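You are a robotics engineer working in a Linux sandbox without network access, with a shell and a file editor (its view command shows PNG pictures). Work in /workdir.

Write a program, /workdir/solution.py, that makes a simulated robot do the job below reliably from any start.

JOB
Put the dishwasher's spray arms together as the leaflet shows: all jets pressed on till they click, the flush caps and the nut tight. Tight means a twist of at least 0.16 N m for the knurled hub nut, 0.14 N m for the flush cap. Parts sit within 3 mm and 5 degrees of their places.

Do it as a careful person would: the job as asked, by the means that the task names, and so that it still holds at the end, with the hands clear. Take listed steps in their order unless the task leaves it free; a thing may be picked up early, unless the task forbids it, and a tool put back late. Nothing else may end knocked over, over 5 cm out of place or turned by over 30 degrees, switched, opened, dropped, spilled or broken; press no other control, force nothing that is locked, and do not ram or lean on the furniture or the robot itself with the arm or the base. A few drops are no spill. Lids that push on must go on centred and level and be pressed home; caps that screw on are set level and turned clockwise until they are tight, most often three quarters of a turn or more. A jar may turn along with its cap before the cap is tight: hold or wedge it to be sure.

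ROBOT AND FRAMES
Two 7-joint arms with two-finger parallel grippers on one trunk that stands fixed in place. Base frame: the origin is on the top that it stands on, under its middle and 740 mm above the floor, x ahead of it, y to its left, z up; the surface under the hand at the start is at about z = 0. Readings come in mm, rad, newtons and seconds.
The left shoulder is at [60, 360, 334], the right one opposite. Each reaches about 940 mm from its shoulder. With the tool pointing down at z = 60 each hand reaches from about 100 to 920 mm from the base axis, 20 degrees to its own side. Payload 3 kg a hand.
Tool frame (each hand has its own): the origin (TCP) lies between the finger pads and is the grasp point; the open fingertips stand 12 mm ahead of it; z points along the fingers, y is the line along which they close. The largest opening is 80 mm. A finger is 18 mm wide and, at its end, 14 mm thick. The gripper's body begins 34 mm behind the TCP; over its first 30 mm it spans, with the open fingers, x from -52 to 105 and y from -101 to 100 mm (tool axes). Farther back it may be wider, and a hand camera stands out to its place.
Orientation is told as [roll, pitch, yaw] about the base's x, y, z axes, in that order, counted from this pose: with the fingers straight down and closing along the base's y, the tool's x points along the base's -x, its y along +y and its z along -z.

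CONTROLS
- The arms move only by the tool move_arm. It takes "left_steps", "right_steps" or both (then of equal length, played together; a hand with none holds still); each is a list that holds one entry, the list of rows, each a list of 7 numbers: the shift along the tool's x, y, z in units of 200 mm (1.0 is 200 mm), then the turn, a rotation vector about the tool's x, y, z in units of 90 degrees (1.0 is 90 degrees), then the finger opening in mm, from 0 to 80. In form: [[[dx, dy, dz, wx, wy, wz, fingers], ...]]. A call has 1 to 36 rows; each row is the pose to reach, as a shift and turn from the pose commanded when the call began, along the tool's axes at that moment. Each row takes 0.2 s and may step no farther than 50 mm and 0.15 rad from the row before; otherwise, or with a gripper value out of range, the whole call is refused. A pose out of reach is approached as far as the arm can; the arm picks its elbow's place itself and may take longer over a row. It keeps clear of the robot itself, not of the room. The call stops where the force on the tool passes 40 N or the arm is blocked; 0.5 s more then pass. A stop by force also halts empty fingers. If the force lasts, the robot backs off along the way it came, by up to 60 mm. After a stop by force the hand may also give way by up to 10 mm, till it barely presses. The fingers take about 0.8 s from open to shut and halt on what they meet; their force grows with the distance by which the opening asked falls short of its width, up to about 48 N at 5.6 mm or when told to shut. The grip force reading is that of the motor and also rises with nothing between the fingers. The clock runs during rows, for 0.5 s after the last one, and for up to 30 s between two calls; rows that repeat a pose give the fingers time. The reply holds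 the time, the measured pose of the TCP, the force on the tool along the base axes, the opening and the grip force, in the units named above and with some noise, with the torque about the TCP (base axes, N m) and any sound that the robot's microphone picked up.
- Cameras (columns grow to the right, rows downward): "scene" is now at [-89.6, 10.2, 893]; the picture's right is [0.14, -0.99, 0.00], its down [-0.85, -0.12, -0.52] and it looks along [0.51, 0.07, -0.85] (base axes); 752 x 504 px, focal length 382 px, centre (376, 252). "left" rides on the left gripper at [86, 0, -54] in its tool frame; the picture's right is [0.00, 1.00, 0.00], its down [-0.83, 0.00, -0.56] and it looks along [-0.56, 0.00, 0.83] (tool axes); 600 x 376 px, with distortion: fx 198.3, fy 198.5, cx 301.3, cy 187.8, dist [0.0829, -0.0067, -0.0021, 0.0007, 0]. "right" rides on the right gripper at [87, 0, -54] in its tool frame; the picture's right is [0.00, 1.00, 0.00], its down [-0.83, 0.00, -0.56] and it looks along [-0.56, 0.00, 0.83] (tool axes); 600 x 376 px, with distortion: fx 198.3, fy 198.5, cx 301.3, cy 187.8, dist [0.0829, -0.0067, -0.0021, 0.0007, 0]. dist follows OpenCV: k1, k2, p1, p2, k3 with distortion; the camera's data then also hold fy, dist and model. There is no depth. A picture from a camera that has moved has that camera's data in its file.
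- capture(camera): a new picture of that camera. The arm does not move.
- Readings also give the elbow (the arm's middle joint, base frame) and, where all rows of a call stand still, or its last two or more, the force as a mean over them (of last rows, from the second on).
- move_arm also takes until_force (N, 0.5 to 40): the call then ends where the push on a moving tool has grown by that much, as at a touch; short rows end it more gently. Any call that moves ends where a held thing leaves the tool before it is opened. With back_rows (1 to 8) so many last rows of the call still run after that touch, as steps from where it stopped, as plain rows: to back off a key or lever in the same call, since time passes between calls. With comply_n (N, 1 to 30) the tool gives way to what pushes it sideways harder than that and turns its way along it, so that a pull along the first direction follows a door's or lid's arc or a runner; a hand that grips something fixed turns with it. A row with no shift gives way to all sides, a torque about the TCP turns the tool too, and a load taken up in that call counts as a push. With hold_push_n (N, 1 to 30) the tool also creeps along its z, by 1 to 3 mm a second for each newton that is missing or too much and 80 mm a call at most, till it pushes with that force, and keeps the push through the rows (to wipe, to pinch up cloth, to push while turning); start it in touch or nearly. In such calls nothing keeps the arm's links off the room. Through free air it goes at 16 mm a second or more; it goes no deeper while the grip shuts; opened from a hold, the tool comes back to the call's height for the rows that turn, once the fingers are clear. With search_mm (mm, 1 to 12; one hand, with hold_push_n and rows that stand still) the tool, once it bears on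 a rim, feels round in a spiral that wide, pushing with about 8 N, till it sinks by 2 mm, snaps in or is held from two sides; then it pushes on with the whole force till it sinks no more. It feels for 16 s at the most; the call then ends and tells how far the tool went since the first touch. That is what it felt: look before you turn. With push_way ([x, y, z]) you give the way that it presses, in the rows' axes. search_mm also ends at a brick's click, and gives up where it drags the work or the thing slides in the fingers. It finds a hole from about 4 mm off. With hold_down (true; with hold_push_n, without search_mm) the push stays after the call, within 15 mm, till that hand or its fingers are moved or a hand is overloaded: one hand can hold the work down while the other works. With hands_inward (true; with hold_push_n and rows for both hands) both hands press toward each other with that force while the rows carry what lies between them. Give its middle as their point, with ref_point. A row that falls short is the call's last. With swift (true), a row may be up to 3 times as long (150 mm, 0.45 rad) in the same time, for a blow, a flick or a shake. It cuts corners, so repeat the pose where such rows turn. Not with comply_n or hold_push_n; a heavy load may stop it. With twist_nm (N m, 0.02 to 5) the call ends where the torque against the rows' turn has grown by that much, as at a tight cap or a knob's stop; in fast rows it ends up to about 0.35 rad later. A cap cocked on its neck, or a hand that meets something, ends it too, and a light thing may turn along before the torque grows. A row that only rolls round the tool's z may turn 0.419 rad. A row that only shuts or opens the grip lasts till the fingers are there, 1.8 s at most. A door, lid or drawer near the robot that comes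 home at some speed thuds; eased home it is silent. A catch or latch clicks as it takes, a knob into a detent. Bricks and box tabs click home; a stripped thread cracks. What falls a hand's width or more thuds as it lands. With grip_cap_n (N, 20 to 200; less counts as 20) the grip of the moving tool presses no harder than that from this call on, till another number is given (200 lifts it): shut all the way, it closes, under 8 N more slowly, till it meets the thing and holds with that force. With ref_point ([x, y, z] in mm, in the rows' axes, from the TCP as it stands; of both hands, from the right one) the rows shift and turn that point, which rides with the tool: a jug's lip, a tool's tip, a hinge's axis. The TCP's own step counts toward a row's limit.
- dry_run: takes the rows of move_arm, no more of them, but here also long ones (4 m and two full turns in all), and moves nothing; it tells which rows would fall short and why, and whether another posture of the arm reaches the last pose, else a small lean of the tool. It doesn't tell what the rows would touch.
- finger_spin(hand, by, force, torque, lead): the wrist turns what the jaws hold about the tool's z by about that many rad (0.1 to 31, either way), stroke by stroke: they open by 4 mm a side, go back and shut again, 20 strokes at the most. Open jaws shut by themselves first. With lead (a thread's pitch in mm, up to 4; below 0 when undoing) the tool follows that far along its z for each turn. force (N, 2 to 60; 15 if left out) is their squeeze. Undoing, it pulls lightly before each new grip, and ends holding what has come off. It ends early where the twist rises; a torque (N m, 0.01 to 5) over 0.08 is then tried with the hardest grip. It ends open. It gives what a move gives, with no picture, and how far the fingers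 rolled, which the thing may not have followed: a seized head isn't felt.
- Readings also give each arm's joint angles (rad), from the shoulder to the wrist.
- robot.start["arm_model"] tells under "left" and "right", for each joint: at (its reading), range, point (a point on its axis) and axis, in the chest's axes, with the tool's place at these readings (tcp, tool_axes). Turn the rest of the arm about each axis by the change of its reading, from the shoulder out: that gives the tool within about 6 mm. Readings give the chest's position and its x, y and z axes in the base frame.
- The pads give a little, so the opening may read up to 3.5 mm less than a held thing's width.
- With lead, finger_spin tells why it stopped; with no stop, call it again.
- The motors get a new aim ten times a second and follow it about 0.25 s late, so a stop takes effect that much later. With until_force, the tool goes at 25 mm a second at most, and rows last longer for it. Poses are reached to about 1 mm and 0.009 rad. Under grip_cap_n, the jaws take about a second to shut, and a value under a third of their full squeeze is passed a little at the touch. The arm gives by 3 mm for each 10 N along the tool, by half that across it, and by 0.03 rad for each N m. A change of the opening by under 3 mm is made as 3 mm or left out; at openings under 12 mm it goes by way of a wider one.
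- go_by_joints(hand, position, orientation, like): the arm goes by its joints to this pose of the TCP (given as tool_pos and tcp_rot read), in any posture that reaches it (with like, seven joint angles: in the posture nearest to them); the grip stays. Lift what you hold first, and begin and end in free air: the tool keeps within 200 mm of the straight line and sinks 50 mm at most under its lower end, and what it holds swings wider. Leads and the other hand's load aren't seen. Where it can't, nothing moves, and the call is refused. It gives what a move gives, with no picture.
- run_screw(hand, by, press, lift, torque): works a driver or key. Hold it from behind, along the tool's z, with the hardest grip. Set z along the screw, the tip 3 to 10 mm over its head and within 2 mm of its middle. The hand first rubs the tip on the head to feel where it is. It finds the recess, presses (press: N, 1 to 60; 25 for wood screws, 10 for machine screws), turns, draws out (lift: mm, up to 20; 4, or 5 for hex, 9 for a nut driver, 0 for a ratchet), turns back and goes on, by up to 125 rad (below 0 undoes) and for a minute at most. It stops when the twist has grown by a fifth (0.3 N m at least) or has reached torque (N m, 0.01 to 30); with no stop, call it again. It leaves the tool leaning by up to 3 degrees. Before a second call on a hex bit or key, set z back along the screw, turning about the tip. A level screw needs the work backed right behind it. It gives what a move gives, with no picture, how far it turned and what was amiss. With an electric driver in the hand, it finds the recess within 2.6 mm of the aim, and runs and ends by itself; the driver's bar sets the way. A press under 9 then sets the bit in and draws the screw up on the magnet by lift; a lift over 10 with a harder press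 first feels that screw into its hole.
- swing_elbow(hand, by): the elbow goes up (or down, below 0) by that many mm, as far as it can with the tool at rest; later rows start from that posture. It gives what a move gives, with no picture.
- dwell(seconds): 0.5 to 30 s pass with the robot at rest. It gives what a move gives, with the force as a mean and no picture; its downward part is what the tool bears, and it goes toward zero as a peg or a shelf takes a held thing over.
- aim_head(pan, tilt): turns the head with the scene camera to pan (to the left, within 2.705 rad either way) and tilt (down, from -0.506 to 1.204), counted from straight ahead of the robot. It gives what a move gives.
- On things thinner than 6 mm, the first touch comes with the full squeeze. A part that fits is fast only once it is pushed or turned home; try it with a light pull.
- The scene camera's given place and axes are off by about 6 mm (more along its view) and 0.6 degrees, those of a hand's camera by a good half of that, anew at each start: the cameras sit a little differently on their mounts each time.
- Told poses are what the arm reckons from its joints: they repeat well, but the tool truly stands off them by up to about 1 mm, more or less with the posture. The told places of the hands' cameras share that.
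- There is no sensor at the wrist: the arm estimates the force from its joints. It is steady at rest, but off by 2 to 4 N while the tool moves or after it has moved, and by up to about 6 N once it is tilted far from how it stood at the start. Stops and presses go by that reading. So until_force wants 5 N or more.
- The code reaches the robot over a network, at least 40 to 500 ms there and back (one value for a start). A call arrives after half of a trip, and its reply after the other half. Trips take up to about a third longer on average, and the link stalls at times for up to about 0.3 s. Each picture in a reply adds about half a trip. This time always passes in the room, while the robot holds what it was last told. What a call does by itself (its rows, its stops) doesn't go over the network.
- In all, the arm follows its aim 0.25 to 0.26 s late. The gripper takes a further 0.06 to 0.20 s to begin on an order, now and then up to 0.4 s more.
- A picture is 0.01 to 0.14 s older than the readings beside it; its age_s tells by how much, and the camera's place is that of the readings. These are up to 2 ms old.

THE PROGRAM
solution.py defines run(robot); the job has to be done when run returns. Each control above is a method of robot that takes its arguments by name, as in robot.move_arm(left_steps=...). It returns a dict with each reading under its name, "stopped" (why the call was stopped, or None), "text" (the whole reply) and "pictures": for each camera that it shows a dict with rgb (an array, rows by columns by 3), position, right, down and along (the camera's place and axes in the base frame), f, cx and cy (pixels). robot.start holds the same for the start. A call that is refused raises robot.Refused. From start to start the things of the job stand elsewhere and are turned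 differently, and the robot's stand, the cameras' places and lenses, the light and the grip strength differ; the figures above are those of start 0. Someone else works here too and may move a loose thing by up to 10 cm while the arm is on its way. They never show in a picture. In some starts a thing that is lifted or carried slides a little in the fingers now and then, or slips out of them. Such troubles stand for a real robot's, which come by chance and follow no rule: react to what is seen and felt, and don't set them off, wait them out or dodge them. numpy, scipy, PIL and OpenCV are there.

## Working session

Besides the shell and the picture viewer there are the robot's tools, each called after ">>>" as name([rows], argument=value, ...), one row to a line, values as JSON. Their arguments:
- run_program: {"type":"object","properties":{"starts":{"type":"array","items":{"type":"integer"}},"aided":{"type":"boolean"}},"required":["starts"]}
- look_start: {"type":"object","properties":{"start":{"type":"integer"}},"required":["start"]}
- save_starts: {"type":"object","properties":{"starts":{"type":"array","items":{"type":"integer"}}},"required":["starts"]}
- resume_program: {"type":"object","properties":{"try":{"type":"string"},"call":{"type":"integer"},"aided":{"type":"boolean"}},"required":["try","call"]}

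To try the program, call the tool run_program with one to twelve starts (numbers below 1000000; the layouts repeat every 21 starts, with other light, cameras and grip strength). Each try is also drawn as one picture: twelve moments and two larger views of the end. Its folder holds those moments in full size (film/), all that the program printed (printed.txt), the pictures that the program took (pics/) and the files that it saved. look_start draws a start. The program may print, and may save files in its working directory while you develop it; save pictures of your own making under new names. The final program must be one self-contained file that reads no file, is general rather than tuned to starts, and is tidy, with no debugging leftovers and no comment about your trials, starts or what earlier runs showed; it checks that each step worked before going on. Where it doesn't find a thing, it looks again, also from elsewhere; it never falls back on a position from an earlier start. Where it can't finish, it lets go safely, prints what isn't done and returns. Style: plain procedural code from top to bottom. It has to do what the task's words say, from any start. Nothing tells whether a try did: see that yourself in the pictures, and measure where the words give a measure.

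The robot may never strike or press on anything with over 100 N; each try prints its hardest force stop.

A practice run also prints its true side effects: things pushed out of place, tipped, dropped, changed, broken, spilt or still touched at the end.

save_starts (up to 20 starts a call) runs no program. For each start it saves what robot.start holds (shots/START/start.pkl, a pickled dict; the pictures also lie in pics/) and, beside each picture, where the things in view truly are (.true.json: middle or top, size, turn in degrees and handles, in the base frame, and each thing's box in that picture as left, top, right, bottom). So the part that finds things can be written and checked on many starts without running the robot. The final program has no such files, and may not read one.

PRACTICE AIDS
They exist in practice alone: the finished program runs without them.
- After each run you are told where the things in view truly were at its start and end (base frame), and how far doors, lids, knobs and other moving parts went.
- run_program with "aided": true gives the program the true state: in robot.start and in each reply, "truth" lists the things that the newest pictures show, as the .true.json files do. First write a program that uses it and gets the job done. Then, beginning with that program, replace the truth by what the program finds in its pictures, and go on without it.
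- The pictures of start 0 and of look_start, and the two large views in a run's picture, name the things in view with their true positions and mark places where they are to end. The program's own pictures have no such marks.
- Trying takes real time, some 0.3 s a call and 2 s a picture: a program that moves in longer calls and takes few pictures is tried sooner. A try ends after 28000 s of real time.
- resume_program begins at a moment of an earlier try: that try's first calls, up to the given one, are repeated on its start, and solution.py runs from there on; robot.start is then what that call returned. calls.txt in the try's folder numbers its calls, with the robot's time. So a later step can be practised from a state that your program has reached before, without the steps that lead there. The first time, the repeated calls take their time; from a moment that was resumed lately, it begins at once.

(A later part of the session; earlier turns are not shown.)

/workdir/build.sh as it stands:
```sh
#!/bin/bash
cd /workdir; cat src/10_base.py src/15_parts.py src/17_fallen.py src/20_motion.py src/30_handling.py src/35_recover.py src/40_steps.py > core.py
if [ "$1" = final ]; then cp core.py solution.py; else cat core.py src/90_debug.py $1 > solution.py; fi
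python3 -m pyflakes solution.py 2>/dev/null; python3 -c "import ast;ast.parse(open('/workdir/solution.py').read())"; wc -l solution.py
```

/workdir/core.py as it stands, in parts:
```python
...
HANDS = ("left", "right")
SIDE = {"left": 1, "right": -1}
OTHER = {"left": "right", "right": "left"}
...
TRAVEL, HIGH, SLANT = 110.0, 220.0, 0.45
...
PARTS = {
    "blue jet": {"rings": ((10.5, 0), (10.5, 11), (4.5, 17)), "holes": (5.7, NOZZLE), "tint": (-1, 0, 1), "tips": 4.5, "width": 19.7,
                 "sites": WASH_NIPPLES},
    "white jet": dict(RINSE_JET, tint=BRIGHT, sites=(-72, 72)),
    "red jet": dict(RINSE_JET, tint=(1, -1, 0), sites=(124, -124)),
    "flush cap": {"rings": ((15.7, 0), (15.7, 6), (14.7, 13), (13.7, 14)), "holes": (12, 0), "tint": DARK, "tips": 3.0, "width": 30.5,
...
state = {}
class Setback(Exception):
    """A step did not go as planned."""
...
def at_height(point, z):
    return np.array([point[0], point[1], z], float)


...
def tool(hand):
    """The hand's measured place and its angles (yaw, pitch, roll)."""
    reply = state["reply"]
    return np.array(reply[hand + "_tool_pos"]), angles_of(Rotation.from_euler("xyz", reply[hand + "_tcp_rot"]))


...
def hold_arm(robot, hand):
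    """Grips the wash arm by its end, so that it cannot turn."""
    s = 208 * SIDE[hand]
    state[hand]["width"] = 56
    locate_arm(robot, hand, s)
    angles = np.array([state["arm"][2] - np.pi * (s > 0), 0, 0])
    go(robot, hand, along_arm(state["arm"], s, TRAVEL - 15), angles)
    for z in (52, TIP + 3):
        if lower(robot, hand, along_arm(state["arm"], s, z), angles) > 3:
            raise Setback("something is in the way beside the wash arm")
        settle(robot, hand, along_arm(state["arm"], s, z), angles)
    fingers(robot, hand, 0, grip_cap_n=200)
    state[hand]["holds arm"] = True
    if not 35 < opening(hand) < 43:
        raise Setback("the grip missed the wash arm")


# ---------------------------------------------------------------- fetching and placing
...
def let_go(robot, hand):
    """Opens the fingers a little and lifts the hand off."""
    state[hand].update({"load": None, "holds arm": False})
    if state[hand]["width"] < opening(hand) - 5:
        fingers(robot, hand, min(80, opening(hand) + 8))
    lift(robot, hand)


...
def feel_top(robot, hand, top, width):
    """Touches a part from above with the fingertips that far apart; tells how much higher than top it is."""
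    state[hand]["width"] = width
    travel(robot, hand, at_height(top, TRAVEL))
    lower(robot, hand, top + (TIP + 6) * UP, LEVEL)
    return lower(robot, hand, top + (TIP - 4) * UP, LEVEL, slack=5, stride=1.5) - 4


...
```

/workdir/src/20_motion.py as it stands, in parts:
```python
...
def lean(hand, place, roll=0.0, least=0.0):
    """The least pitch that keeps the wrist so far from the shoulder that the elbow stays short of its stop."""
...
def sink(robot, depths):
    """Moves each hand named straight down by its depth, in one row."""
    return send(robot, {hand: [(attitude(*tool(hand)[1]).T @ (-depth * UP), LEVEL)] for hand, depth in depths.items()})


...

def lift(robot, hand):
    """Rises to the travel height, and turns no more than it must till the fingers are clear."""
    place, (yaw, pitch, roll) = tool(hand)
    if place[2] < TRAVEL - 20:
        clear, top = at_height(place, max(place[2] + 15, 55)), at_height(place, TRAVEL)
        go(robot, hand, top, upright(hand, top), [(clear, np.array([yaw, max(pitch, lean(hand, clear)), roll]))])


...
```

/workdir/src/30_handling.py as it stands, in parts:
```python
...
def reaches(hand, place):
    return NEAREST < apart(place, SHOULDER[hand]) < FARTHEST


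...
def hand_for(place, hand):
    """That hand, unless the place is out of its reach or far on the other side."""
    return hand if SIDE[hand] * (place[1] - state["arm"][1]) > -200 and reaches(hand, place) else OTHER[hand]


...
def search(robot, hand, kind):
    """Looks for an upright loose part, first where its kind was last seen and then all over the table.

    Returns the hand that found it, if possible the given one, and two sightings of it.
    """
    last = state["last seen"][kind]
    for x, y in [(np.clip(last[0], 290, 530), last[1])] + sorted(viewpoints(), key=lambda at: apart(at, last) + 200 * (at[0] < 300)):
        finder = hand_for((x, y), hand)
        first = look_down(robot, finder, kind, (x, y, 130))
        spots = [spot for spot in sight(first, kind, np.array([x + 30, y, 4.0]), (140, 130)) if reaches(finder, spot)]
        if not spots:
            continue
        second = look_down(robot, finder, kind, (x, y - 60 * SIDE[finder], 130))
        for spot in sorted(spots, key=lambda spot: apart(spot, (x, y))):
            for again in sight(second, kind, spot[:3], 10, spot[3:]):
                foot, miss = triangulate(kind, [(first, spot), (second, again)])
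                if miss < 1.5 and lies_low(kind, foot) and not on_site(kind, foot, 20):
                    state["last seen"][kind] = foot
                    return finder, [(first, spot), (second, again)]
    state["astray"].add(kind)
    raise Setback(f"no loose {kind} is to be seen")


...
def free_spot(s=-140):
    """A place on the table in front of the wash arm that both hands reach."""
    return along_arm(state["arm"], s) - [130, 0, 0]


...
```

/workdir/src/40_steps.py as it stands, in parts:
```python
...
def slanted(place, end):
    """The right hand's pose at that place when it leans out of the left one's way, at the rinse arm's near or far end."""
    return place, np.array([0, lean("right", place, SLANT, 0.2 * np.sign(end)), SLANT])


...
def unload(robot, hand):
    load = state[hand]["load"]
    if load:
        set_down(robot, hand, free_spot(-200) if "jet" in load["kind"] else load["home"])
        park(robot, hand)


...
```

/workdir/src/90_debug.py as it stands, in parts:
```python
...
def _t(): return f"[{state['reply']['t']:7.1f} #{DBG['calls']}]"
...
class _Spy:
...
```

>>> resume_program(try="026_start47", call=390, aided=true)

```text
start 47: the program ran to its end; ended at 631 s after 108 calls; force stops 0; side effects: sa wash is still touched; picture: runs/027_start47/film.png
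truly, at the start (base frame, mm): wash arm middle [436.0, 43.0, 34.0], turned -91.0 degrees; hub seal middle [356.0, -371.0, 14.0], turned -86.0 degrees; rinse arm middle [463.0, -286.0, 15.0], turned -86.0 degrees; bearing washer middle [410.0, -367.0, 14.0], turned -86.0 degrees; knurled hub nut middle [468.0, -363.0, 11.0], turned -86.0 degrees; blue wash jet middle [328.0, 416.0, 13.0], turned -90.0 degrees; blue wash jet middle [326.0, 333.0, 13.0], turned 78.0 degrees; blue wash jet middle [385.0, 416.0, 13.0], turned -90.0 degrees; blue wash jet middle [422.0, 350.0, 13.0], turned -66.0 degrees; blue wash jet middle [443.0, 417.0, 13.0], turned -90.0 degrees; blue wash jet middle [550.0, 202.0, 9.0], turned 48.0 degrees; flush cap middle [528.0, -359.0, 11.0], turned -86.0 degrees; flush cap middle [586.0, -355.0, 11.0], turned -86.0 degrees; red rinse jet middle [500.0, 417.0, 13.0], turned -90.0 degrees; white rinse jet middle [566.0, 325.0, 13.0], turned -30.0 degrees; white rinse jet middle [558.0, 417.0, 13.0], turned -90.0 degrees
truly, at the end (base frame, mm): wash arm middle [433.0, 43.0, 35.0], turned -91.0 degrees; hub seal middle [356.0, -371.0, 14.0], turned -86.0 degrees; rinse arm middle [463.0, -286.0, 15.0], turned -86.0 degrees; bearing washer middle [410.0, -367.0, 14.0], turned -86.0 degrees; knurled hub nut middle [468.0, -363.0, 11.0], turned -86.0 degrees; blue wash jet middle [432.0, -69.0, 30.0], turned -89.0 degrees; blue wash jet middle [432.0, -27.0, 30.0], turned 78.0 degrees; blue wash jet middle [431.0, -111.0, 30.0], turned -89.0 degrees; blue wash jet middle [434.0, 113.0, 29.0], turned -66.0 degrees; blue wash jet middle [435.0, 155.0, 29.0], turned -89.0 degrees; blue wash jet middle [435.0, 197.0, 29.0], turned 49.0 degrees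; flush cap middle [431.0, -165.0, 29.0], turned -85.0 degrees; flush cap middle [436.0, 251.0, 31.0], turned -76.0 degrees; red rinse jet middle [500.0, 417.0, 13.0], turned -90.0 degrees; white rinse jet middle [558.0, 417.0, 13.0], turned -90.0 degrees; red rinse jet middle [525.0, 262.0, 9.0], turned -132.0 degrees
 250.0, 38.2] None
raised 483 616.8 [430.6, -165.4, 16.0] [0.7, 0.5, -0.8] [0.03, 0.14, 0.08] [0.463, 0.398, 0.016, 2.615, -0.012, 0.126, -1.065] | [440.6, 249.9, 38.3] None
raised 484 617.9 [430.6, -165.3, 16.0] [1.0, 0.8, -0.8] [-0.28, 0.13, -0.04] [0.461, 0.4, 0.017, 2.615, -0.012, 0.126, -1.065] | [440.4, 249.1, 38.2] None
raised 485 618.8 [430.6, -165.3, 16.0] [0.7, 1.1, -0.6] [-0.08, 0.12, 0.08] [0.463, 0.398, 0.017, 2.615, -0.012, 0.126, -1.065] | [440.4, 250.5, 38.6] None
raised 486 619.7 [430.6, -165.3, 16.0] [0.7, 1.4, -0.6] [-0.16, 0.12, 0.05] [0.461, 0.398, 0.017, 2.615, -0.012, 0.126, -1.065] | [440.4, 249.4, 38.3] None
raised 487 620.6 [430.6, -165.3, 16.0] [0.7, 1.3, -0.6] [-0.11, 0.12, 0.07] [0.463, 0.4, 0.017, 2.615, -0.012, 0.126, -1.065] | [439.5, 249.1, 38.2] None
raised 488 621.5 [430.6, -165.4, 16.0] [0.8, 1.0, -0.6] [-0.14, 0.12, 0.05] [0.463, 0.398, 0.016, 2.615, -0.012, 0.126, -1.065] | [440.6, 250.1, 38.4] None
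raised 489 622.6 [430.6, -165.4, 16.0] [0.7, 0.6, -0.6] [0.01, 0.12, 0.07] [0.463, 0.398, 0.016, 2.615, -0.012, 0.126, -1.063] | [440.6, 250.4, 38.0] None
raised 490 623.5 [430.6, -165.4, 16.0] [0.8, 0.9, -0.6] [-0.14, 0.12, 0.04] [0.463, 0.4, 0.016, 2.615, -0.012, 0.126, -1.065] | [439.7, 249.3, 39.0] None
raised 491 624.4 [430.6, -165.4, 16.0] [0.9, 1.5, -1.1] [-0.43, 0.11, -0.02] [0.463, 0.398, 0.016, 2.615, -0.012, 0.126, -1.065] | [439.7, 249.4, 37.6] None
raised 492 625.3 [430.6, -165.4, 16.0] [0.9, 1.2, -0.7] [-0.23, 0.13, 0.02] [0.463, 0.4, 0.016, 2.615, -0.012, 0.126, -1.065] | [440.8, 250.5, 38.9] None
raised 493 626.2 [430.6, -165.4, 16.0] [0.7, 0.9, -0.6] [-0.1, 0.13, 0.07] [0.463, 0.398, 0.016, 2.615, -0.012, 0.126, -1.065] | [439.9, 249.3, 38.7] None
raised 494 627.3 [430.6, -165.4, 16.0] [0.8, 0.9, -0.6] [-0.17, 0.13, 0.03] [0.463, 0.4, 0.016, 2.615, -0.012, 0.126, -1.065] | [440.0, 249.4, 38.9] None
raised 495 628.2 [430.6, -165.4, 16.0] [0.7, 1.0, -0.7] [-0.2, 0.12, 0.04] [0.463, 0.398, 0.016, 2.615, -0.012, 0.126, -1.065] | [439.4, 249.2, 37.8] None
raised 496 629.1 [430.6, -165.4, 16.0] [0.8, 1.2, -0.6] [-0.22, 0.13, 0.02] [0.463, 0.4, 0.017, 2.615, -0.012, 0.126, -1.065] | [440.6, 249.3, 38.8] None
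raised 497 630.0 [430.6, -165.4, 16.0] [0.6, 1.1, -0.6] [-0.03, 0.13, 0.13] [0.463, 0.398, 0.016, 2.615, -0.012, 0.126, -1.063] | [440.7, 250.6, 38.5] None
raised 498 630.9 [430.6, -165.4, 16.0] [1.0, 1.3, -1.0] [-0.38, 0.12, -0.09] [0.463, 0.4, 0.016, 2.615, -0.012, 0.126, -1.065] | [439.5, 249.4, 38.6] None
```

```bash
cd /workdir && cut -c1-190 runs/027_start47/printed.txt | head -75
```

```text
[  519.3 #393] locate_arm  right -208 -> ({..},{-154: '[ 431.68 -111.7    37.  ]', -112: '[432.4  -69.45  37.  ]', -70: '[433.15 -27.18  37.  ]'}) arm=[434.4  42.5] 89.0
[  525.5 #395] lower  right [ 430.74 -165.43   52.  ] [1.55 0.   0.  ] -> 0.50 p=[ 430.5 -164.9   52.5] F=[0.0, 0.2, 1.0] Tz=0.11 w=55.7 gf=0.0
[  531.6 #400] lower  right [ 430.74 -165.43   15.4 ] [1.55 0.   0.  ] -> -0.50 p=[ 430.1 -165.2   14.9] F=[1.8, 1.2, 0.8] Tz=-0.04 w=55.7 gf=0.1
[  536.2 #404] fingers  right 0 -> None p=[ 430.9 -165.6   14.9] F=[0.3, -1.7, 3.7] Tz=-0.11 w=38.4 gf=40.7
held 404 536.2 [430.9, -165.6, 14.9] [0.3, -1.7, 3.7] [0.06, 0.08, -0.11] [0.435, 0.405, 0.033, 2.613, -0.066, 0.12, -1.023] | [384.9, 421.0, 220.5] None
t: 536.2
left_tool_pos: [384.9, 421.0, 220.5]
left_tcp_rot: [0.0, 0.0, 0.0]
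left_wrist_force: [-0.3, 0.3, -0.2]
left_mean force: [-0.43, 0.43, -0.15]
left_torque: [-0.06, -0.01, 0.04]
left_gripper_width: 22.1
left_gripper_force: 0.0
left_joint angles: [-0.127, -0.506, -0.066, 2.892, -0.045, 0.756, -0.154]
left_elbow: [-20.8, 355.0, 650.0]
right_tool_pos: [430.9, -165.6, 14.9]
right_tcp_rot: [-0.002, -0.007, 1.553]
right_wrist_force: [0.3, -1.7, 3.7]
right_mean force: [-0.32, 0.05, 2.28]
right_torque: [0.06, 0.08, -0.11]
right_gripper_width: 38.4
right_gripper_force: 40.7
right_joint angles: [0.435, 0.405, 0.033, 2.613, -0.066, 0.12, -1.023]
right_elbow: [240.0, -272.9, 591.9]
right joints allow a turn about the tool's z of: [4.014, -3.491]
chest position: [-0.1, -0.1, 334.0]
chest axes: [[1.0, 0.0, 0.0], [0.0, 1.0, 0.0], [0.0, 0.0, 1.0]]
head pan, tilt: [0.082, 1.04]
[  538.8 #406] locate_arm  left 208 -> ({..},{70: '[437.91 111.41  37.  ]', 112: '[438.55 153.7   37.  ]', 154: '[439.25 196.    37.  ]'}) arm=[436.8  41.7] 89.1
loc 406 538.8 [430.8, -165.7, 14.7] [-0.3, -1.2, 2.2] [0.02, -0.2, 0.27] [0.435, 0.405, 0.033, 2.613, -0.065, 0.12, -1.025] | [438.3, 253.0, 109.8] None
[  543.1 #407] lower  left [440.09 249.69  38.4 ] [0. 0. 0.] -> -0.30 p=[440.5 249.   38.1] F=[0.0, 0.6, 0.1] Tz=-0.03 w=41.0 gf=0.0
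low 407 543.1 [430.9, -165.6, 14.7] [1.3, 0.8, 1.6] [-0.16, 0.05, -0.11] [0.435, 0.405, 0.031, 2.613, -0.066, 0.12, -1.023] | [440.5, 249.0, 38.1] None
plain 408 544.4 [430.8, -165.6, 14.5] [0.8, -2.6, 2.3] [-0.18, -0.07, 0.01] [0.433, 0.405, 0.033, 2.613, -0.066, 0.119, -1.025] | [440.4, 249.0, 38.5] None
plain 409 546.0 [430.9, -165.6, 14.6] [1.2, -0.8, 2.2] [0.04, 0.0, 0.01] [0.435, 0.405, 0.031, 2.613, -0.066, 0.12, -1.023] | [440.5, 248.9, 38.4] None
plain 410 546.9 [430.6, -165.6, 14.5] [-1.1, -0.2, 0.5] [-0.48, -0.11, 0.4] [0.433, 0.405, 0.033, 2.613, -0.065, 0.12, -1.023] | [440.1, 249.8, 38.6] None
plain 411 547.8 [430.8, -165.5, 14.5] [0.6, -0.5, 1.1] [0.1, 0.39, -0.02] [0.433, 0.405, 0.033, 2.613, -0.066, 0.119, -1.023] | [440.2, 249.7, 38.6] None
plain 412 548.7 [430.7, -165.6, 14.5] [-0.3, 0.5, 0.0] [-0.06, 0.0, 0.29] [0.433, 0.405, 0.033, 2.613, -0.066, 0.119, -1.023] | [439.7, 249.9, 37.8] None
plain 413 549.8 [430.7, -165.6, 14.4] [0.5, 1.0, 0.7] [-0.11, 0.0, 0.18] [0.435, 0.405, 0.033, 2.613, -0.065, 0.119, -1.023] | [439.7, 250.1, 37.6] None
plain 414 550.7 [430.7, -165.6, 14.5] [1.6, 1.4, 0.7] [-0.39, 0.17, 0.08] [0.435, 0.405, 0.031, 2.613, -0.066, 0.119, -1.023] | [439.8, 249.3, 38.7] None
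plain 415 551.6 [430.7, -165.6, 14.4] [1.2, 0.9, 1.8] [-0.26, 0.07, 0.24] [0.435, 0.405, 0.031, 2.613, -0.066, 0.12, -1.023] | [440.6, 250.1, 38.5] None
plain 416 552.5 [430.8, -165.7, 14.4] [2.0, 1.2, 1.7] [-0.12, 0.28, 0.14] [0.435, 0.405, 0.031, 2.613, -0.066, 0.12, -1.023] | [440.1, 249.0, 38.4] None
plain 417 553.4 [430.7, -165.7, 14.5] [2.5, 1.4, 1.2] [-0.6, 0.29, 0.29] [0.435, 0.405, 0.031, 2.613, -0.066, 0.12, -1.023] | [440.0, 250.1, 38.4] None
plain 418 554.5 [430.7, -165.6, 14.5] [1.8, 0.3, 1.6] [-0.2, 0.26, 0.3] [0.433, 0.405, 0.033, 2.613, -0.065, 0.12, -1.025] | [440.0, 249.8, 38.7] None
plain 419 555.4 [430.7, -165.7, 14.5] [2.4, 0.6, 1.4] [-0.27, 0.21, 0.17] [0.433, 0.405, 0.033, 2.613, -0.066, 0.12, -1.025] | [440.1, 250.1, 38.1] None
plain 420 556.3 [430.8, -165.7, 14.5] [1.0, 1.7, 0.4] [-0.35, 0.11, 0.01] [0.435, 0.405, 0.031, 2.613, -0.066, 0.12, -1.023] | [440.0, 250.1, 38.1] None
plain 421 557.2 [430.8, -165.7, 14.5] [-0.1, 1.3, 0.5] [-0.36, 0.12, -0.08] [0.435, 0.405, 0.031, 2.613, -0.066, 0.12, -1.025] | [440.2, 249.2, 38.1] None
plain 422 558.1 [430.8, -165.7, 14.4] [-0.1, -1.1, 0.7] [0.03, 0.16, 0.06] [0.433, 0.405, 0.033, 2.613, -0.066, 0.12, -1.025] | [440.0, 249.2, 38.9] None
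plain 423 559.2 [430.7, -165.7, 14.4] [0.9, -0.1, 0.2] [-0.25, 0.18, -0.01] [0.433, 0.405, 0.033, 2.613, -0.066, 0.12, -1.025] | [439.8, 249.8, 38.4] None
plain 424 560.1 [430.7, -165.7, 14.5] [0.0, 0.4, 0.0] [-0.39, 0.24, -0.11] [0.433, 0.405, 0.033, 2.613, -0.066, 0.12, -1.025] | [439.8, 249.6, 38.4] None
plain 425 561.0 [430.7, -165.7, 14.4] [-1.5, 0.5, 0.6] [0.02, 0.02, 0.07] [0.433, 0.405, 0.033, 2.613, -0.066, 0.12, -1.025] | [440.9, 249.7, 38.2] None
plain 426 561.9 [430.8, -165.7, 14.5] [-0.6, 0.9, 1.2] [-0.09, 0.02, -0.17] [0.433, 0.405, 0.033, 2.613, -0.066, 0.12, -1.025] | [439.8, 249.8, 39.1] None
plain 427 562.8 [430.7, -165.6, 14.4] [-1.5, 0.1, 0.4] [0.0, -0.11, 0.07] [0.433, 0.405, 0.033, 2.611, -0.066, 0.12, -1.025] | [439.7, 249.8, 38.0] None
plain 428 563.9 [430.7, -165.6, 14.5] [-1.6, -0.2, -0.2] [0.0, -0.23, 0.27] [0.433, 0.405, 0.033, 2.611, -0.066, 0.122, -1.025] | [440.8, 249.9, 38.4] None
plain 429 564.8 [430.7, -165.6, 14.4] [-0.5, 0.4, -0.4] [-0.22, -0.22, 0.18] [0.433, 0.405, 0.033, 2.613, -0.066, 0.12, -1.025] | [439.7, 249.5, 38.2] None
plain 430 565.7 [430.8, -165.6, 14.4] [-0.3, 1.9, 1.1] [-0.15, -0.05, 0.28] [0.433, 0.405, 0.033, 2.611, -0.066, 0.122, -1.025] | [439.9, 249.3, 38.4] None
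plain 431 566.6 [430.7, -165.7, 14.4] [-0.5, 0.3, 1.1] [-0.4, -0.27, 0.3] [0.433, 0.405, 0.033, 2.611, -0.066, 0.122, -1.025] | [439.7, 249.9, 38.3] None
plain 432 567.5 [430.8, -165.7, 14.4] [-0.2, -0.5, 1.1] [0.1, 0.22, 0.25] [0.433, 0.405, 0.033, 2.611, -0.066, 0.122, -1.025] | [440.1, 249.2, 38.3] None
plain 433 568.6 [430.7, -165.7, 14.5] [0.0, 1.1, 0.6] [-0.07, -0.06, 0.24] [0.433, 0.405, 0.033, 2.611, -0.066, 0.122, -1.025] | [440.2, 249.9, 38.5] None
plain 434 569.5 [430.6, -165.7, 14.5] [-0.7, 0.3, 1.3] [-0.36, -0.17, 0.39] [0.433, 0.405, 0.035, 2.611, -0.066, 0.122, -1.025] | [440.2, 249.5, 38.7] None
plain 435 570.4 [430.7, -165.6, 14.5] [-0.9, 0.4, 0.9] [-0.02, -0.26, 0.28] [0.433, 0.405, 0.035, 2.611, -0.066, 0.122, -1.025] | [440.1, 249.5, 38.7] None
plain 436 571.3 [430.8, -165.7, 14.5] [0.5, 1.2, 1.0] [-0.27, -0.1, 0.26] [0.431, 0.405, 0.035, 2.611, -0.066, 0.122, -1.026] | [440.1, 249.6, 37.6] None
plain 437 572.2 [430.8, -165.7, 14.4] [0.8, 0.3, 2.5] [-0.08, 0.27, 0.34] [0.431, 0.405, 0.035, 2.611, -0.066, 0.12, -1.026] | [440.1, 249.6, 38.6] None
plain 438 573.3 [430.7, -165.6, 14.4] [0.3, 0.5, 1.9] [0.03, -0.01, 0.29] [0.431, 0.405, 0.035, 2.611, -0.066, 0.122, -1.026] | [440.2, 249.8, 38.8] None
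plain 439 574.2 [430.7, -165.6, 14.4] [-0.3, 1.1, 0.3] [-0.15, -0.13, 0.29] [0.431, 0.405, 0.035, 2.611, -0.066, 0.122, -1.026] | [440.1, 249.6, 38.8] None
plain 440 575.1 [430.7, -165.6, 14.4] [0.9, 1.4, 0.3] [-0.29, -0.06, 0.29] [0.431, 0.405, 0.035, 2.611, -0.066, 0.122, -1.026] | [440.2, 249.5, 37.6] None
plain 441 576.0 [430.8, -165.6, 14.5] [0.5, -0.1, 1.7] [0.16, -0.05, 0.27] [0.433, 0.405, 0.033, 2.611, -0.068, 0.122, -1.025] | [440.1, 250.7, 38.7] None
plain 442 577.0 [430.7, -165.7, 14.4] [-0.1, -0.5, 1.6] [0.26, -0.09, 0.37] [0.431, 0.405, 0.035, 2.611, -0.066, 0.122, -1.026] | [440.5, 249.4, 38.7] None
plain 443 578.1 [430.7, -165.7, 14.5] [1.1, -1.1, 0.4] [0.53, 0.01, 0.36] [0.431, 0.405, 0.035, 2.611, -0.066, 0.122, -1.026] | [440.3, 249.3, 38.3] None
plain 444 579.0 [430.6, -165.7, 14.4] [-0.1, -0.6, 0.8] [0.01, -0.26, 0.45] [0.431, 0.405, 0.035, 2.611, -0.066, 0.122, -1.026] | [440.4, 249.3, 38.3] None
plain 445 579.9 [430.6, -165.6, 14.4] [0.4, -1.6, 1.3] [0.02, -0.17, 0.46] [0.431, 0.405, 0.035, 2.611, -0.066, 0.122, -1.026] | [439.1, 250.3, 38.3] None
plain 446 580.8 [430.7, -165.6, 14.4] [0.9, -0.5, 0.3] [0.32, -0.03, 0.48] [0.431, 0.405, 0.035, 2.611, -0.066, 0.122, -1.026] | [440.2, 249.3, 38.2] None
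plain 447 581.7 [430.8, -165.6, 14.5] [0.8, -0.6, 0.1] [-0.11, -0.09, 0.32] [0.433, 0.405, 0.033, 2.611, -0.066, 0.122, -1.026] | [440.1, 249.4, 39.2] None
plain 448 582.8 [430.8, -165.6, 14.5] [0.7, -0.6, 1.1] [-0.11, -0.1, 0.19] [0.431, 0.405, 0.035, 2.611, -0.066, 0.122, -1.026] | [439.9, 249.8, 39.5] None
plain 449 583.7 [430.8, -165.6, 14.5] [0.1, -0.2, 1.5] [-0.23, -0.1, 0.1] [0.433, 0.405, 0.033, 2.611, -0.068, 0.122, -1.026] | [440.1, 250.3, 38.1] None
plain 450 584.6 [430.6, -165.6, 14.5] [-1.1, 0.1, 1.2] [-0.33, -0.21, 0.19] [0.431, 0.405, 0.035, 2.611, -0.066, 0.122, -1.026] | [440.0, 249.1, 37.9] None
```

```bash
cd /workdir && cat > sub.py <<'E'
def sub(f, a, b):
    f='/workdir/src/'+f; s=open(f).read(); assert s.count(a)==1, (f,a,s.count(a)); open(f,'w').write(s.replace(a,b))
E
python3 - <<'E'
from sub import sub
sub('40_steps.py','''    return place, np.array([0, lean("right", place, SLANT, 0.2 * np.sign(end)), SLANT])''',
'''    least = 0.2 if end > 0 else np.interp(place[1], (0, 100), (0, -0.2))
    return place, np.array([0, lean("right", place, SLANT, least), SLANT])''')
sub('40_steps.py','''    lift(robot, hand)
    excess = feel_top(robot, hand, at_height(place, seat + height), 22)
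    if excess > 1.5:
        raise Setback(f"it is stuck {excess:.1f} mm over its seat")
    lift(robot, hand)
    let_go(robot, OTHER[hand])
''','''    lift(robot, hand)
    let_go(robot, OTHER[hand])
    excess = feel_top(robot, hand, at_height(place, seat + height), 22)
    if excess > 1.5:
        raise Setback(f"it is stuck {excess:.1f} mm over its seat")
    lift(robot, hand)
''')
sub('20_motion.py','''    """Grips the wash arm by its end, so that it cannot turn."""''','''    """Grips the wash arm by its end, so that it cannot turn, and eases that end off the table."""''')
sub('20_motion.py','''        raise Setback("the grip missed the wash arm")
''','''        raise Setback("the grip missed the wash arm")
    sink(robot, {hand: -0.8})
''') if 'the grip missed the wash arm' in open('src/20_motion.py').read() else None
E
grep -n "def hold_arm\|def hand_for\|def search" src/*.py
```

```text
src/30_handling.py:69:def hold_arm(robot, hand):
src/30_handling.py:110:def hand_for(place, hand):
src/30_handling.py:123:def search(robot, hand, kind):Traceback (most recent call last):
  File "<stdin>", line 18, in <module>
  File "/workdir/sub.py", line 2, in sub
    f='/workdir/src/'+f; s=open(f).read(); assert s.count(a)==1, (f,a,s.count(a)); open(f,'w').write(s.replace(a,b))
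                                                  ^^^^^^^^^^^^^
AssertionError: ('/workdir/src/20_motion.py', '    """Grips the wash arm by its end, so that it cannot turn."""', 0)
```

```bash
cd /workdir && python3 - <<'E'
from sub import sub
f='30_handling.py'
sub(f,'''    """Grips the wash arm by its end, so that it cannot turn."""''','''    """Grips the wash arm by its end, so that it cannot turn, and eases that end off the table."""''')
sub(f,'''        raise Setback("the grip missed the wash arm")
''','''        raise Setback("the grip missed the wash arm")
    sink(robot, {hand: -0.8})
''')
sub(f,'''    return hand if SIDE[hand] * (place[1] - state["arm"][1]) > -200 and reaches(hand, place) else OTHER[hand]''',
'''    across = -SIDE[hand] * np.array([place[1] - state["arm"][1], place[1]])
    return hand if np.all(across < (200, 265)) and reaches(hand, place) else OTHER[hand]''')
sub(f,'''(x, y - 60 * SIDE[finder], 130))''','''(x, y + np.copysign(60, state["arm"][1] - y), 130))''')
sub('40_steps.py','free_spot(-200)','free_spot(-185)')
E
cat > inject.py <<'E'

# ---- practice only: lets parts fall while they are carried
_mv = _Spy.move_arm
INJ = {'rng': None, 'load': None, 'at': None, 'done': set()}
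def _inject(s, **k):
    if INJ['rng'] is None: INJ['rng'] = np.random.default_rng(int(abs(s.start['left_tool_pos'][0]) * 10) + SEED)
    rng = INJ['rng']
    for h in HANDS:
        load = state[h]['load']
        if load and h + '_steps' in k:
            if INJ['load'] is not load:
                INJ['load'] = load
                INJ['at'] = int(rng.choice([0, 1, 1, 1, 1, 2])) if DBG['step'] not in INJ['done'] and rng.random() < CHANCE.get(load['kind'], 0.3) else None
                INJ['done'].add(DBG['step'])
            if INJ['at'] is not None:
                INJ['at'] -= 1
                if INJ['at'] < 0:
                    INJ['at'] = None
                    rows = [list(r) for r in k[h + '_steps'][0]][:26]
                    j = int(rng.integers(len(rows)))
                    rows += [list(rows[-1]) for _ in range(9)]
                    for r in rows[j:j + 3]: r[6] = PARTS[load['kind']]['width'] + 10
                    k = {h + '_steps': [rows]}
                    print(_t(), 'INJECT', load['kind'], 'row', j, 'of', len(rows) - 9, 'from', tool(h)[0])
    return _mv(s, **k)
_Spy.move_arm = _inject
SEED = 1
CHANCE = {'blue jet': 0.3, 'white jet': 0.4, 'red jet': 0.4, 'flush cap': 0.4, 'hub seal': 0.5, 'washer': 0.5, 'hub nut': 0.6, 'rinse arm': 0.6}
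E
./build.sh inject.py
```

```text
1367 solution.py
```

>>> run_program(starts=[61,60,47], aided=true)

```text
start 61: the program ran to its end; ended at 1137 s after 924 calls; force stops 0; side effects: none; picture: runs/028_start61/film.png
truly, at the start (base frame, mm): wash arm middle [425.0, -75.0, 34.0], turned -95.0 degrees; hub seal middle [359.0, -468.0, 14.0], turned -90.0 degrees; rinse arm middle [471.0, -391.0, 15.0], turned -90.0 degrees; bearing washer middle [413.0, -468.0, 14.0], turned -90.0 degrees; knurled hub nut middle [471.0, -468.0, 11.0], turned -90.0 degrees; blue wash jet middle [319.0, 359.0, 13.0], turned -93.0 degrees; blue wash jet middle [459.0, 255.0, 13.0], turned -105.0 degrees; blue wash jet middle [376.0, 355.0, 13.0], turned -93.0 degrees; blue wash jet middle [536.0, 255.0, 13.0], turned 96.0 degrees; blue wash jet middle [433.0, 352.0, 13.0], turned -93.0 degrees; blue wash jet middle [536.0, 123.0, 9.0], turned -89.0 degrees; flush cap middle [531.0, -468.0, 11.0], turned -90.0 degrees; flush cap middle [589.0, -468.0, 11.0], turned -90.0 degrees; red rinse jet middle [491.0, 349.0, 13.0], turned -93.0 degrees; white rinse jet middle [568.0, 75.0, 9.0], turned -143.0 degrees; white rinse jet middle [548.0, 345.0, 13.0], turned -93.0 degrees
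truly, at the end (base frame, mm): wash arm middle [420.0, -73.0, 34.0], turned -96.0 degrees; hub seal middle [359.0, -468.0, 14.0], turned -90.0 degrees; rinse arm middle [471.0, -391.0, 15.0], turned -90.0 degrees; bearing washer middle [413.0, -468.0, 14.0], turned -90.0 degrees; knurled hub nut middle [471.0, -468.0, 11.0], turned -90.0 degrees; blue wash jet middle [435.0, 81.0, 29.0], turned -93.0 degrees; blue wash jet middle [405.0, -226.0, 29.0], turned -100.0 degrees; blue wash jet middle [431.0, 39.0, 29.0], turned -93.0 degrees; blue wash jet middle [409.0, -184.0, 29.0], turned 7.0 degrees; blue wash jet middle [427.0, -3.0, 29.0], turned -93.0 degrees; blue wash jet middle [413.0, -142.0, 29.0], turned -88.0 degrees; flush cap middle [400.0, -280.0, 27.0], turned -71.0 degrees; flush cap middle [279.0, -210.0, 7.0], turned 97.0 degrees; red rinse jet middle [491.0, 352.0, 13.0], turned -93.0 degrees; white rinse jet middle [568.0, 75.0, 9.0], turned -143.0 degrees; white rinse jet middle [549.0, 349.0, 13.0], turned -93.0 degrees
825] EVENT {'reach': 'ched as far as the arm can: row 1 (row 1: the arm would meet the other arm; short by 12.0 mm and 0.017 rad)[[1.876, 0.649, -0.7, 1.99, 0.614, 0.724, 2.075], [-0.515, -0.492, 0.269, 2.873, 0.19, 0.75, -0.417]]'} [282.0, -199.9, 99.2] [1.0, 0.0, 0.1] 39.4
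put on the left flush cap: the left hand did not get to [ 278. -210.  100.]: out of reach
[ 1017.5 #828] JOINTS left [1.143, -0.923, -1.077, 2.824, -0.901, 1.103, 0.826] -> [0.082, -0.51, 0.087, 2.892, 0.065, 0.766, 0.113] [384.3, 307.9, 220.4] None
[ 1067.9 #872] EVENT {'reach': 'ched as far as the arm can: row 18 (row 18: the arm would meet the other arm; short by 12.0 mm and 0.017 rad)[[1.864, 0.635, -0.693, 1.993, 0.613, 0.728, 2.068], [-0.538, -0.496, 0.298, 2.871, 0.204, 0.752, -0.422]]'} [283.2, -198.8, 102.5] [1.0, -0.1, 0.6] 39.4
[ 1069.4 #873] EVENT {'reach': 'ched as far as the arm can: row 1 (row 1: the arm would meet the other arm; short by 11.0 mm and 0.017 rad)[[1.864, 0.639, -0.691, 1.986, 0.613, 0.73, 2.072], [-0.538, -0.496, 0.298, 2.871, 0.204, 0.752, -0.422]]'} [282.4, -200.9, 102.1] [1.0, 0.1, 0.6] 39.4
put on the left flush cap: the left hand did not get to [ 278. -210.  100.]: out of reach
[ 1076.4 #876] JOINTS left [1.143, -0.935, -1.073, 2.826, -0.908, 1.115, 0.836] -> [0.084, -0.518, 0.091, 2.899, 0.054, 0.763, 0.124] [382.8, 307.5, 220.3] None
[ 1129.2 #920] EVENT {'reach': 'ched as far as the arm can: row 18 (row 18: the arm would meet the other arm; short by 12.0 mm and 0.017 rad)[[1.864, 0.635, -0.691, 1.995, 0.611, 0.723, 2.07], [-0.557, -0.494, 0.316, 2.862, 0.208, 0.763, -0.435]]'} [283.0, -198.4, 101.1] [0.6, -0.5, 0.4] 39.4
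[ 1130.0 #921] EVENT {'reach': 'ched as far as the arm can: row 1 (row 1: the arm would meet the other arm; short by 11.0 mm and 0.017 rad)[[1.862, 0.639, -0.689, 1.991, 0.611, 0.724, 2.072], [-0.557, -0.494, 0.316, 2.864, 0.208, 0.763, -0.435]]'} [283.1, -199.4, 100.8] [0.7, -0.2, 0.5] 39.4
put on the left flush cap: the left hand did not get to [ 278. -210.  100.]: out of reach
[ 1137.1 #924] JOINTS left [1.147, -0.934, -1.077, 2.824, -0.911, 1.108, 0.833] -> [0.087, -0.513, 0.086, 2.897, 0.059, 0.754, 0.113] [384.8, 307.2, 220.1] None
Not done: put on the left flush cap; tighten the left flush cap; put on the hub seal; put on the rinse arm; put on the washer; put on the hub nut; tighten the hub nut; press on the white jet at -72 mm; press on the white jet at 72 mm; press on the red jet at 124 mm; press on the red jet at -124 mm

start 60: the program ran to its end; ended at 4218 s after 2558 calls; force stops 1, the hardest at 40 N; side effects: none; picture: runs/028_start60/film.png
truly, at the start (base frame, mm): wash arm middle [462.0, 121.0, 34.0], turned -95.0 degrees; hub seal middle [343.0, -269.0, 14.0], turned -91.0 degrees; rinse arm middle [456.0, -194.0, 15.0], turned -91.0 degrees; bearing washer middle [397.0, -270.0, 14.0], turned -91.0 degrees; knurled hub nut middle [455.0, -271.0, 11.0], turned -91.0 degrees; blue wash jet middle [353.0, 527.0, 13.0], turned -94.0 degrees; blue wash jet middle [467.0, 420.0, 13.0], turned 102.0 degrees; blue wash jet middle [410.0, 523.0, 13.0], turned -94.0 degrees; blue wash jet middle [341.0, 422.0, 13.0], turned -101.0 degrees; blue wash jet middle [467.0, 518.0, 13.0], turned -94.0 degrees; blue wash jet middle [563.0, 333.0, 9.0], turned 56.0 degrees; flush cap middle [515.0, -272.0, 11.0], turned -91.0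 degrees; flush cap middle [573.0, -273.0, 11.0], turned -91.0 degrees; red rinse jet middle [525.0, 514.0, 13.0], turned -94.0 degrees; white rinse jet middle [392.0, 436.0, 13.0], turned -7.0 degrees; white rinse jet middle [582.0, 510.0, 13.0], turned -94.0 degrees
truly, at the end (base frame, mm): wash arm middle [459.0, 121.0, 34.0], turned -94.0 degrees; hub seal middle [458.0, 120.0, 30.0], turned -91.0 degrees; rinse arm middle [425.0, 74.0, 35.0], turned -96.0 degrees; bearing washer middle [397.0, -270.0, 14.0], turned -91.0 degrees; knurled hub nut middle [455.0, -271.0, 11.0], turned -91.0 degrees; blue wash jet middle [450.0, 9.0, 29.0], turned -94.0 degrees; blue wash jet middle [464.0, 191.0, 29.0], turned 102.0 degrees; blue wash jet middle [447.0, -33.0, 29.0], turned -94.0 degrees; blue wash jet middle [453.0, 51.0, 29.0], turned -101.0 degrees; blue wash jet middle [467.0, 233.0, 29.0], turned -94.0 degrees; blue wash jet middle [470.0, 274.0, 29.0], turned -65.0 degrees; flush cap middle [443.0, -87.0, 27.0], turned -92.0 degrees; flush cap middle [474.0, 328.0, 27.0], turned -91.0 degrees; red rinse jet middle [525.0, 514.0, 13.0], turned -94.0 degrees; white rinse jet middle [392.0, 436.0, 13.0], turned -7.0 degrees; white rinse jet middle [582.0, 510.0, 13.0], turned -94.0 degrees
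truly, parts that move: burger press plunger slides from 0 (shut) to 85 (open) mm: -0 at the start, -0 to -0 on the way, -0 at the end; salad spinner lid turns from 0 (shut) to 105 (open) degrees: -0 at the start, -0 to -0 on the way, -0 at the end; salad spinner crank turns from 0 (shut) to 360 (open) degrees: -0 at the start, -0 to -0 on the way, -0 at the end
2457] fit [ 397.5 -275.1    6.8] [-72. 150.] score 0.51
[ 4034.4 #2457] fit [ 372.2 -274.5    8.6] [-134.  151.] score 0.23
[ 4034.4 #2457] examine  right rinse arm [ 399.   -277.53   12.  ] -> () TRUE []
[ 4049.0 #2463] fit [301.   82.7   0.9] [154. 115.] score 0.11
[ 4049.0 #2463] fit [348.8  82.4  49.3] [ 3. 56.] score 0.11
[ 4049.0 #2463] fit [347.8  56.4  65.7] [29. 46.] score 0.05
[ 4049.0 #2463] examine  right rinse arm [301.    94.47  12.  ] -> () TRUE []
[ 4064.0 #2469] fit [461.1 137.6  47.5] [-145.  114.] score 0.27
[ 4064.0 #2469] fit [480.2 130.7  24. ] [24. 97.] score 0.31
[ 4064.0 #2469] fit [455.3 181.   27.4] [135. 111.] score 0.24
[ 4064.0 #2469] examine  right rinse arm [478.   159.47  12.  ] -> () TRUE []
[ 4078.7 #2475] fit [440.5 113.1  47.1] [ 82. 123.] score 0.28
[ 4078.7 #2475] fit [428.   82.5  32.2] [ 72. 124.] score 0.26
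[ 4078.7 #2475] fit [427.8  71.8  26. ] [-27. 168.] score 0.24
[ 4078.7 #2475] examine  right rinse arm [421.5   98.97  12.  ] -> () TRUE [([425.0, 74.0, 35.0], 17)]
[ 4093.5 #2481] fit [442.9 114.9  46. ] [ 86. 131.] score 0.26
[ 4093.5 #2481] fit [443.1 125.8  45.8] [-73. 135.] score 0.27
[ 4093.5 #2481] fit [456.1 152.5  51.7] [ 42. 136.] score 0.23
[ 4093.5 #2481] examine  right rinse arm [439.   125.97  12.  ] -> () TRUE [([425.0, 74.0, 35.0], 17)]
[ 4104.9 #2484] JOINTS right [1.119, -0.674, -0.892, 2.817, -0.658, 0.911, 0.799] -> [0.241, -0.463, 0.075, 2.857, 0.056, 0.747, 0.269] [385.4, -256.1, 220.0] None
[ 4112.7 #2490] fit [476.1 307.8  17.9] [-82. 136.] score 0.2
[ 4112.7 #2490] fit [452.8 297.7  62.8] [-178.  125.] score 0.17
[ 4112.7 #2490] fit [450.5 324.8  54.4] [-1. 90.] score 0.2
[ 4112.7 #2490] examine  left rinse arm [472.   341.47  12.  ] -> () TRUE []
[ 4127.7 #2496] fit [537.9 437.9  -1.4] [-175.  103.] score 0.13
[ 4127.7 #2496] fit [517.3 427.8  47.4] [40. 67.] score 0.09
[ 4127.7 #2496] fit [536.2 463.5  60. ] [-170.  107.] score 0.12
[ 4127.7 #2496] examine  left rinse arm [532.5  443.47  12.  ] -> () TRUE []
[ 4127.7 #2496] recover  right rinse arm -> None 
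[ 4151.7 #2509] SWING left [-0.691, -0.255, 1.009, 2.876, 0.501, 0.454, -0.15] -> [-0.463, -0.197, 0.737, 2.889, 0.332, 0.422, -0.037] [399.7, 294.7, 130.4]
put on the rinse arm: no loose rinse arm is to be seen
Not done: put on the rinse arm; put on the washer; put on the hub nut; tighten the hub nut; press on the white jet at -72 mm; press on the white jet at 72 mm; press on the red jet at 124 mm; press on the red jet at -124 mm

start 47: the program ran to its end; ended at 1549 s after 994 calls; force stops 0; side effects: none; picture: runs/028_start47/film.png
truly, at the start (base frame, mm): wash arm middle [436.0, 43.0, 34.0], turned -91.0 degrees; hub seal middle [356.0, -371.0, 14.0], turned -86.0 degrees; rinse arm middle [463.0, -286.0, 15.0], turned -86.0 degrees; bearing washer middle [410.0, -367.0, 14.0], turned -86.0 degrees; knurled hub nut middle [468.0, -363.0, 11.0], turned -86.0 degrees; blue wash jet middle [328.0, 416.0, 13.0], turned -90.0 degrees; blue wash jet middle [326.0, 333.0, 13.0], turned 78.0 degrees; blue wash jet middle [385.0, 416.0, 13.0], turned -90.0 degrees; blue wash jet middle [422.0, 350.0, 13.0], turned -66.0 degrees; blue wash jet middle [443.0, 417.0, 13.0], turned -90.0 degrees; blue wash jet middle [550.0, 202.0, 9.0], turned 48.0 degrees; flush cap middle [528.0, -359.0, 11.0], turned -86.0 degrees; flush cap middle [586.0, -355.0, 11.0], turned -86.0 degrees; red rinse jet middle [500.0, 417.0, 13.0], turned -90.0 degrees; white rinse jet middle [566.0, 325.0, 13.0], turned -30.0 degrees; white rinse jet middle [558.0, 417.0, 13.0], turned -90.0 degrees
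truly, at the end (base frame, mm): wash arm middle [434.0, 44.0, 34.0], turned -91.0 degrees; hub seal middle [356.0, -371.0, 14.0], turned -86.0 degrees; rinse arm middle [463.0, -286.0, 15.0], turned -86.0 degrees; bearing washer middle [410.0, -367.0, 14.0], turned -86.0 degrees; knurled hub nut middle [468.0, -363.0, 11.0], turned -86.0 degrees; blue wash jet middle [431.0, -68.0, 29.0], turned -89.0 degrees; blue wash jet middle [432.0, -26.0, 29.0], turned 78.0 degrees; blue wash jet middle [430.0, -110.0, 29.0], turned -90.0 degrees; blue wash jet middle [435.0, 114.0, 29.0], turned -66.0 degrees; blue wash jet middle [436.0, 156.0, 29.0], turned -89.0 degrees; blue wash jet middle [437.0, 198.0, 29.0], turned 49.0 degrees; flush cap middle [299.0, -93.0, 16.0], turned -108.0 degrees; flush cap middle [586.0, -355.0, 11.0], turned -86.0 degrees; red rinse jet middle [500.0, 417.0, 13.0], turned -90.0 degrees; white rinse jet middle [566.0, 325.0, 13.0], turned -30.0 degrees; white rinse jet middle [558.0, 417.0, 13.0], turned -90.0 degrees
7.9] [171.  95.] score 0.5
[ 1484.8 #963] fit [ 282.8 -139.7   58.4] [164.  52.] score 0.25
[ 1484.8 #963] fit [298.9 -96.7  49.4] [-112.   63.] score 0.22
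[ 1484.8 #963] examine  left flush cap [301.36 -96.3    0.  ] -> (([ 298.96 -124.9    17.91],[-0.98  0.15 -0.1 ])) TRUE [([297.0, -126.0, 16.0], 95)]
[ 1496.5 #966] lower  left [ 298.96 -124.9    50.61] [-0.15  0.    0.  ] -> -0.11 p=[ 298.5 -124.9   50.5] F=[-0.5, -0.5, 0.5] Tz=0.02 w=38.4 gf=0.0
[ 1504.0 #971] lower  left [ 298.96 -124.9    17.78] [-0.15  0.    0.  ] -> -0.08 p=[ 299.4 -126.3   17.7] F=[0.0, -1.8, 0.1] Tz=-0.06 w=38.4 gf=0.1
[ 1505.1 #972] fingers  left 0 -> None p=[ 299.4 -126.1   17.7] F=[-0.4, -1.1, 0.6] Tz=-0.05 w=30.7 gf=40.9
[ 1505.1 #972] grasp  left flush cap [ 298.96 -124.9     2.38] [ 298.96 -124.9    17.78] [-0.15  0.    0.  ] -> True 
[ 1511.8 #975] lower  left [301.98 -96.3   25.32] [0. 0. 0.] -> -0.12 p=[302.1 -95.9  25.2] F=[-0.3, 0.3, -1.0] Tz=0.08 w=30.5 gf=40.4
[ 1513.6 #976] lower  left [301.98 -96.3   13.82] [0. 0. 0.] -> 4.98 p=[302.1 -95.8  18.8] F=[0.6, 0.0, 1.1] Tz=0.01 w=30.5 gf=40.8
[ 1515.2 #977] fingers  left 38.50 -> None p=[302.2 -95.7  19. ] F=[1.3, 0.1, 1.4] Tz=0.01 w=38.4 gf=0.1
[ 1516.5 #978] carry_clear  left flush cap [ 298.96 -124.9    17.91] [-0.98  0.15 -0.1 ] [301.36 -96.3    0.  ] -> None 
[ 1525.2 #984] fit [301.6 -93.6  16.9] [178.  97.] score 0.45
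[ 1525.2 #984] fit [ 287.  -119.4   51.6] [170.  59.] score 0.23
[ 1525.2 #984] fit [285.5 -68.   57.5] [-172.   56.] score 0.26
[ 1525.2 #984] examine  left flush cap [301.36 -96.3    0.  ] -> (([301.62 -93.62  16.89],[-0.99  0.04 -0.13])) TRUE [([299.0, -93.0, 16.0], 95)]
[ 1540.1 #990] lower  left [297.96 -93.46  22.85] [-0.04 -0.55 -0.02] -> 0.75 p=[298.  -93.5  23.6] F=[-0.7, -0.1, -0.4] Tz=-0.12 w=38.4 gf=0.1
[ 1540.1 #990] grasp  left flush cap [301.62 -93.62   0.  ] [297.96 -93.46  22.85] [-0.04 -0.55 -0.02] -> False 
put on the right flush cap: the grip missed the fallen flush cap
[ 1549.0 #994] JOINTS left [0.52, -0.663, -0.801, 2.854, -0.609, 0.881, 0.253] -> [-0.225, -0.497, 0.037, 2.887, 0.028, 0.752, -0.218] [386.2, 423.8, 219.9] None
Not done: put on the right flush cap; tighten the right flush cap; put on the left flush cap; tighten the left flush cap; put on the hub seal; put on the rinse arm; put on the washer; put on the hub nut; tighten the hub nut; press on the white jet at -72 mm; press on the white jet at 72 mm; press on the red jet at 124 mm; press on the red jet at -124 mm
```

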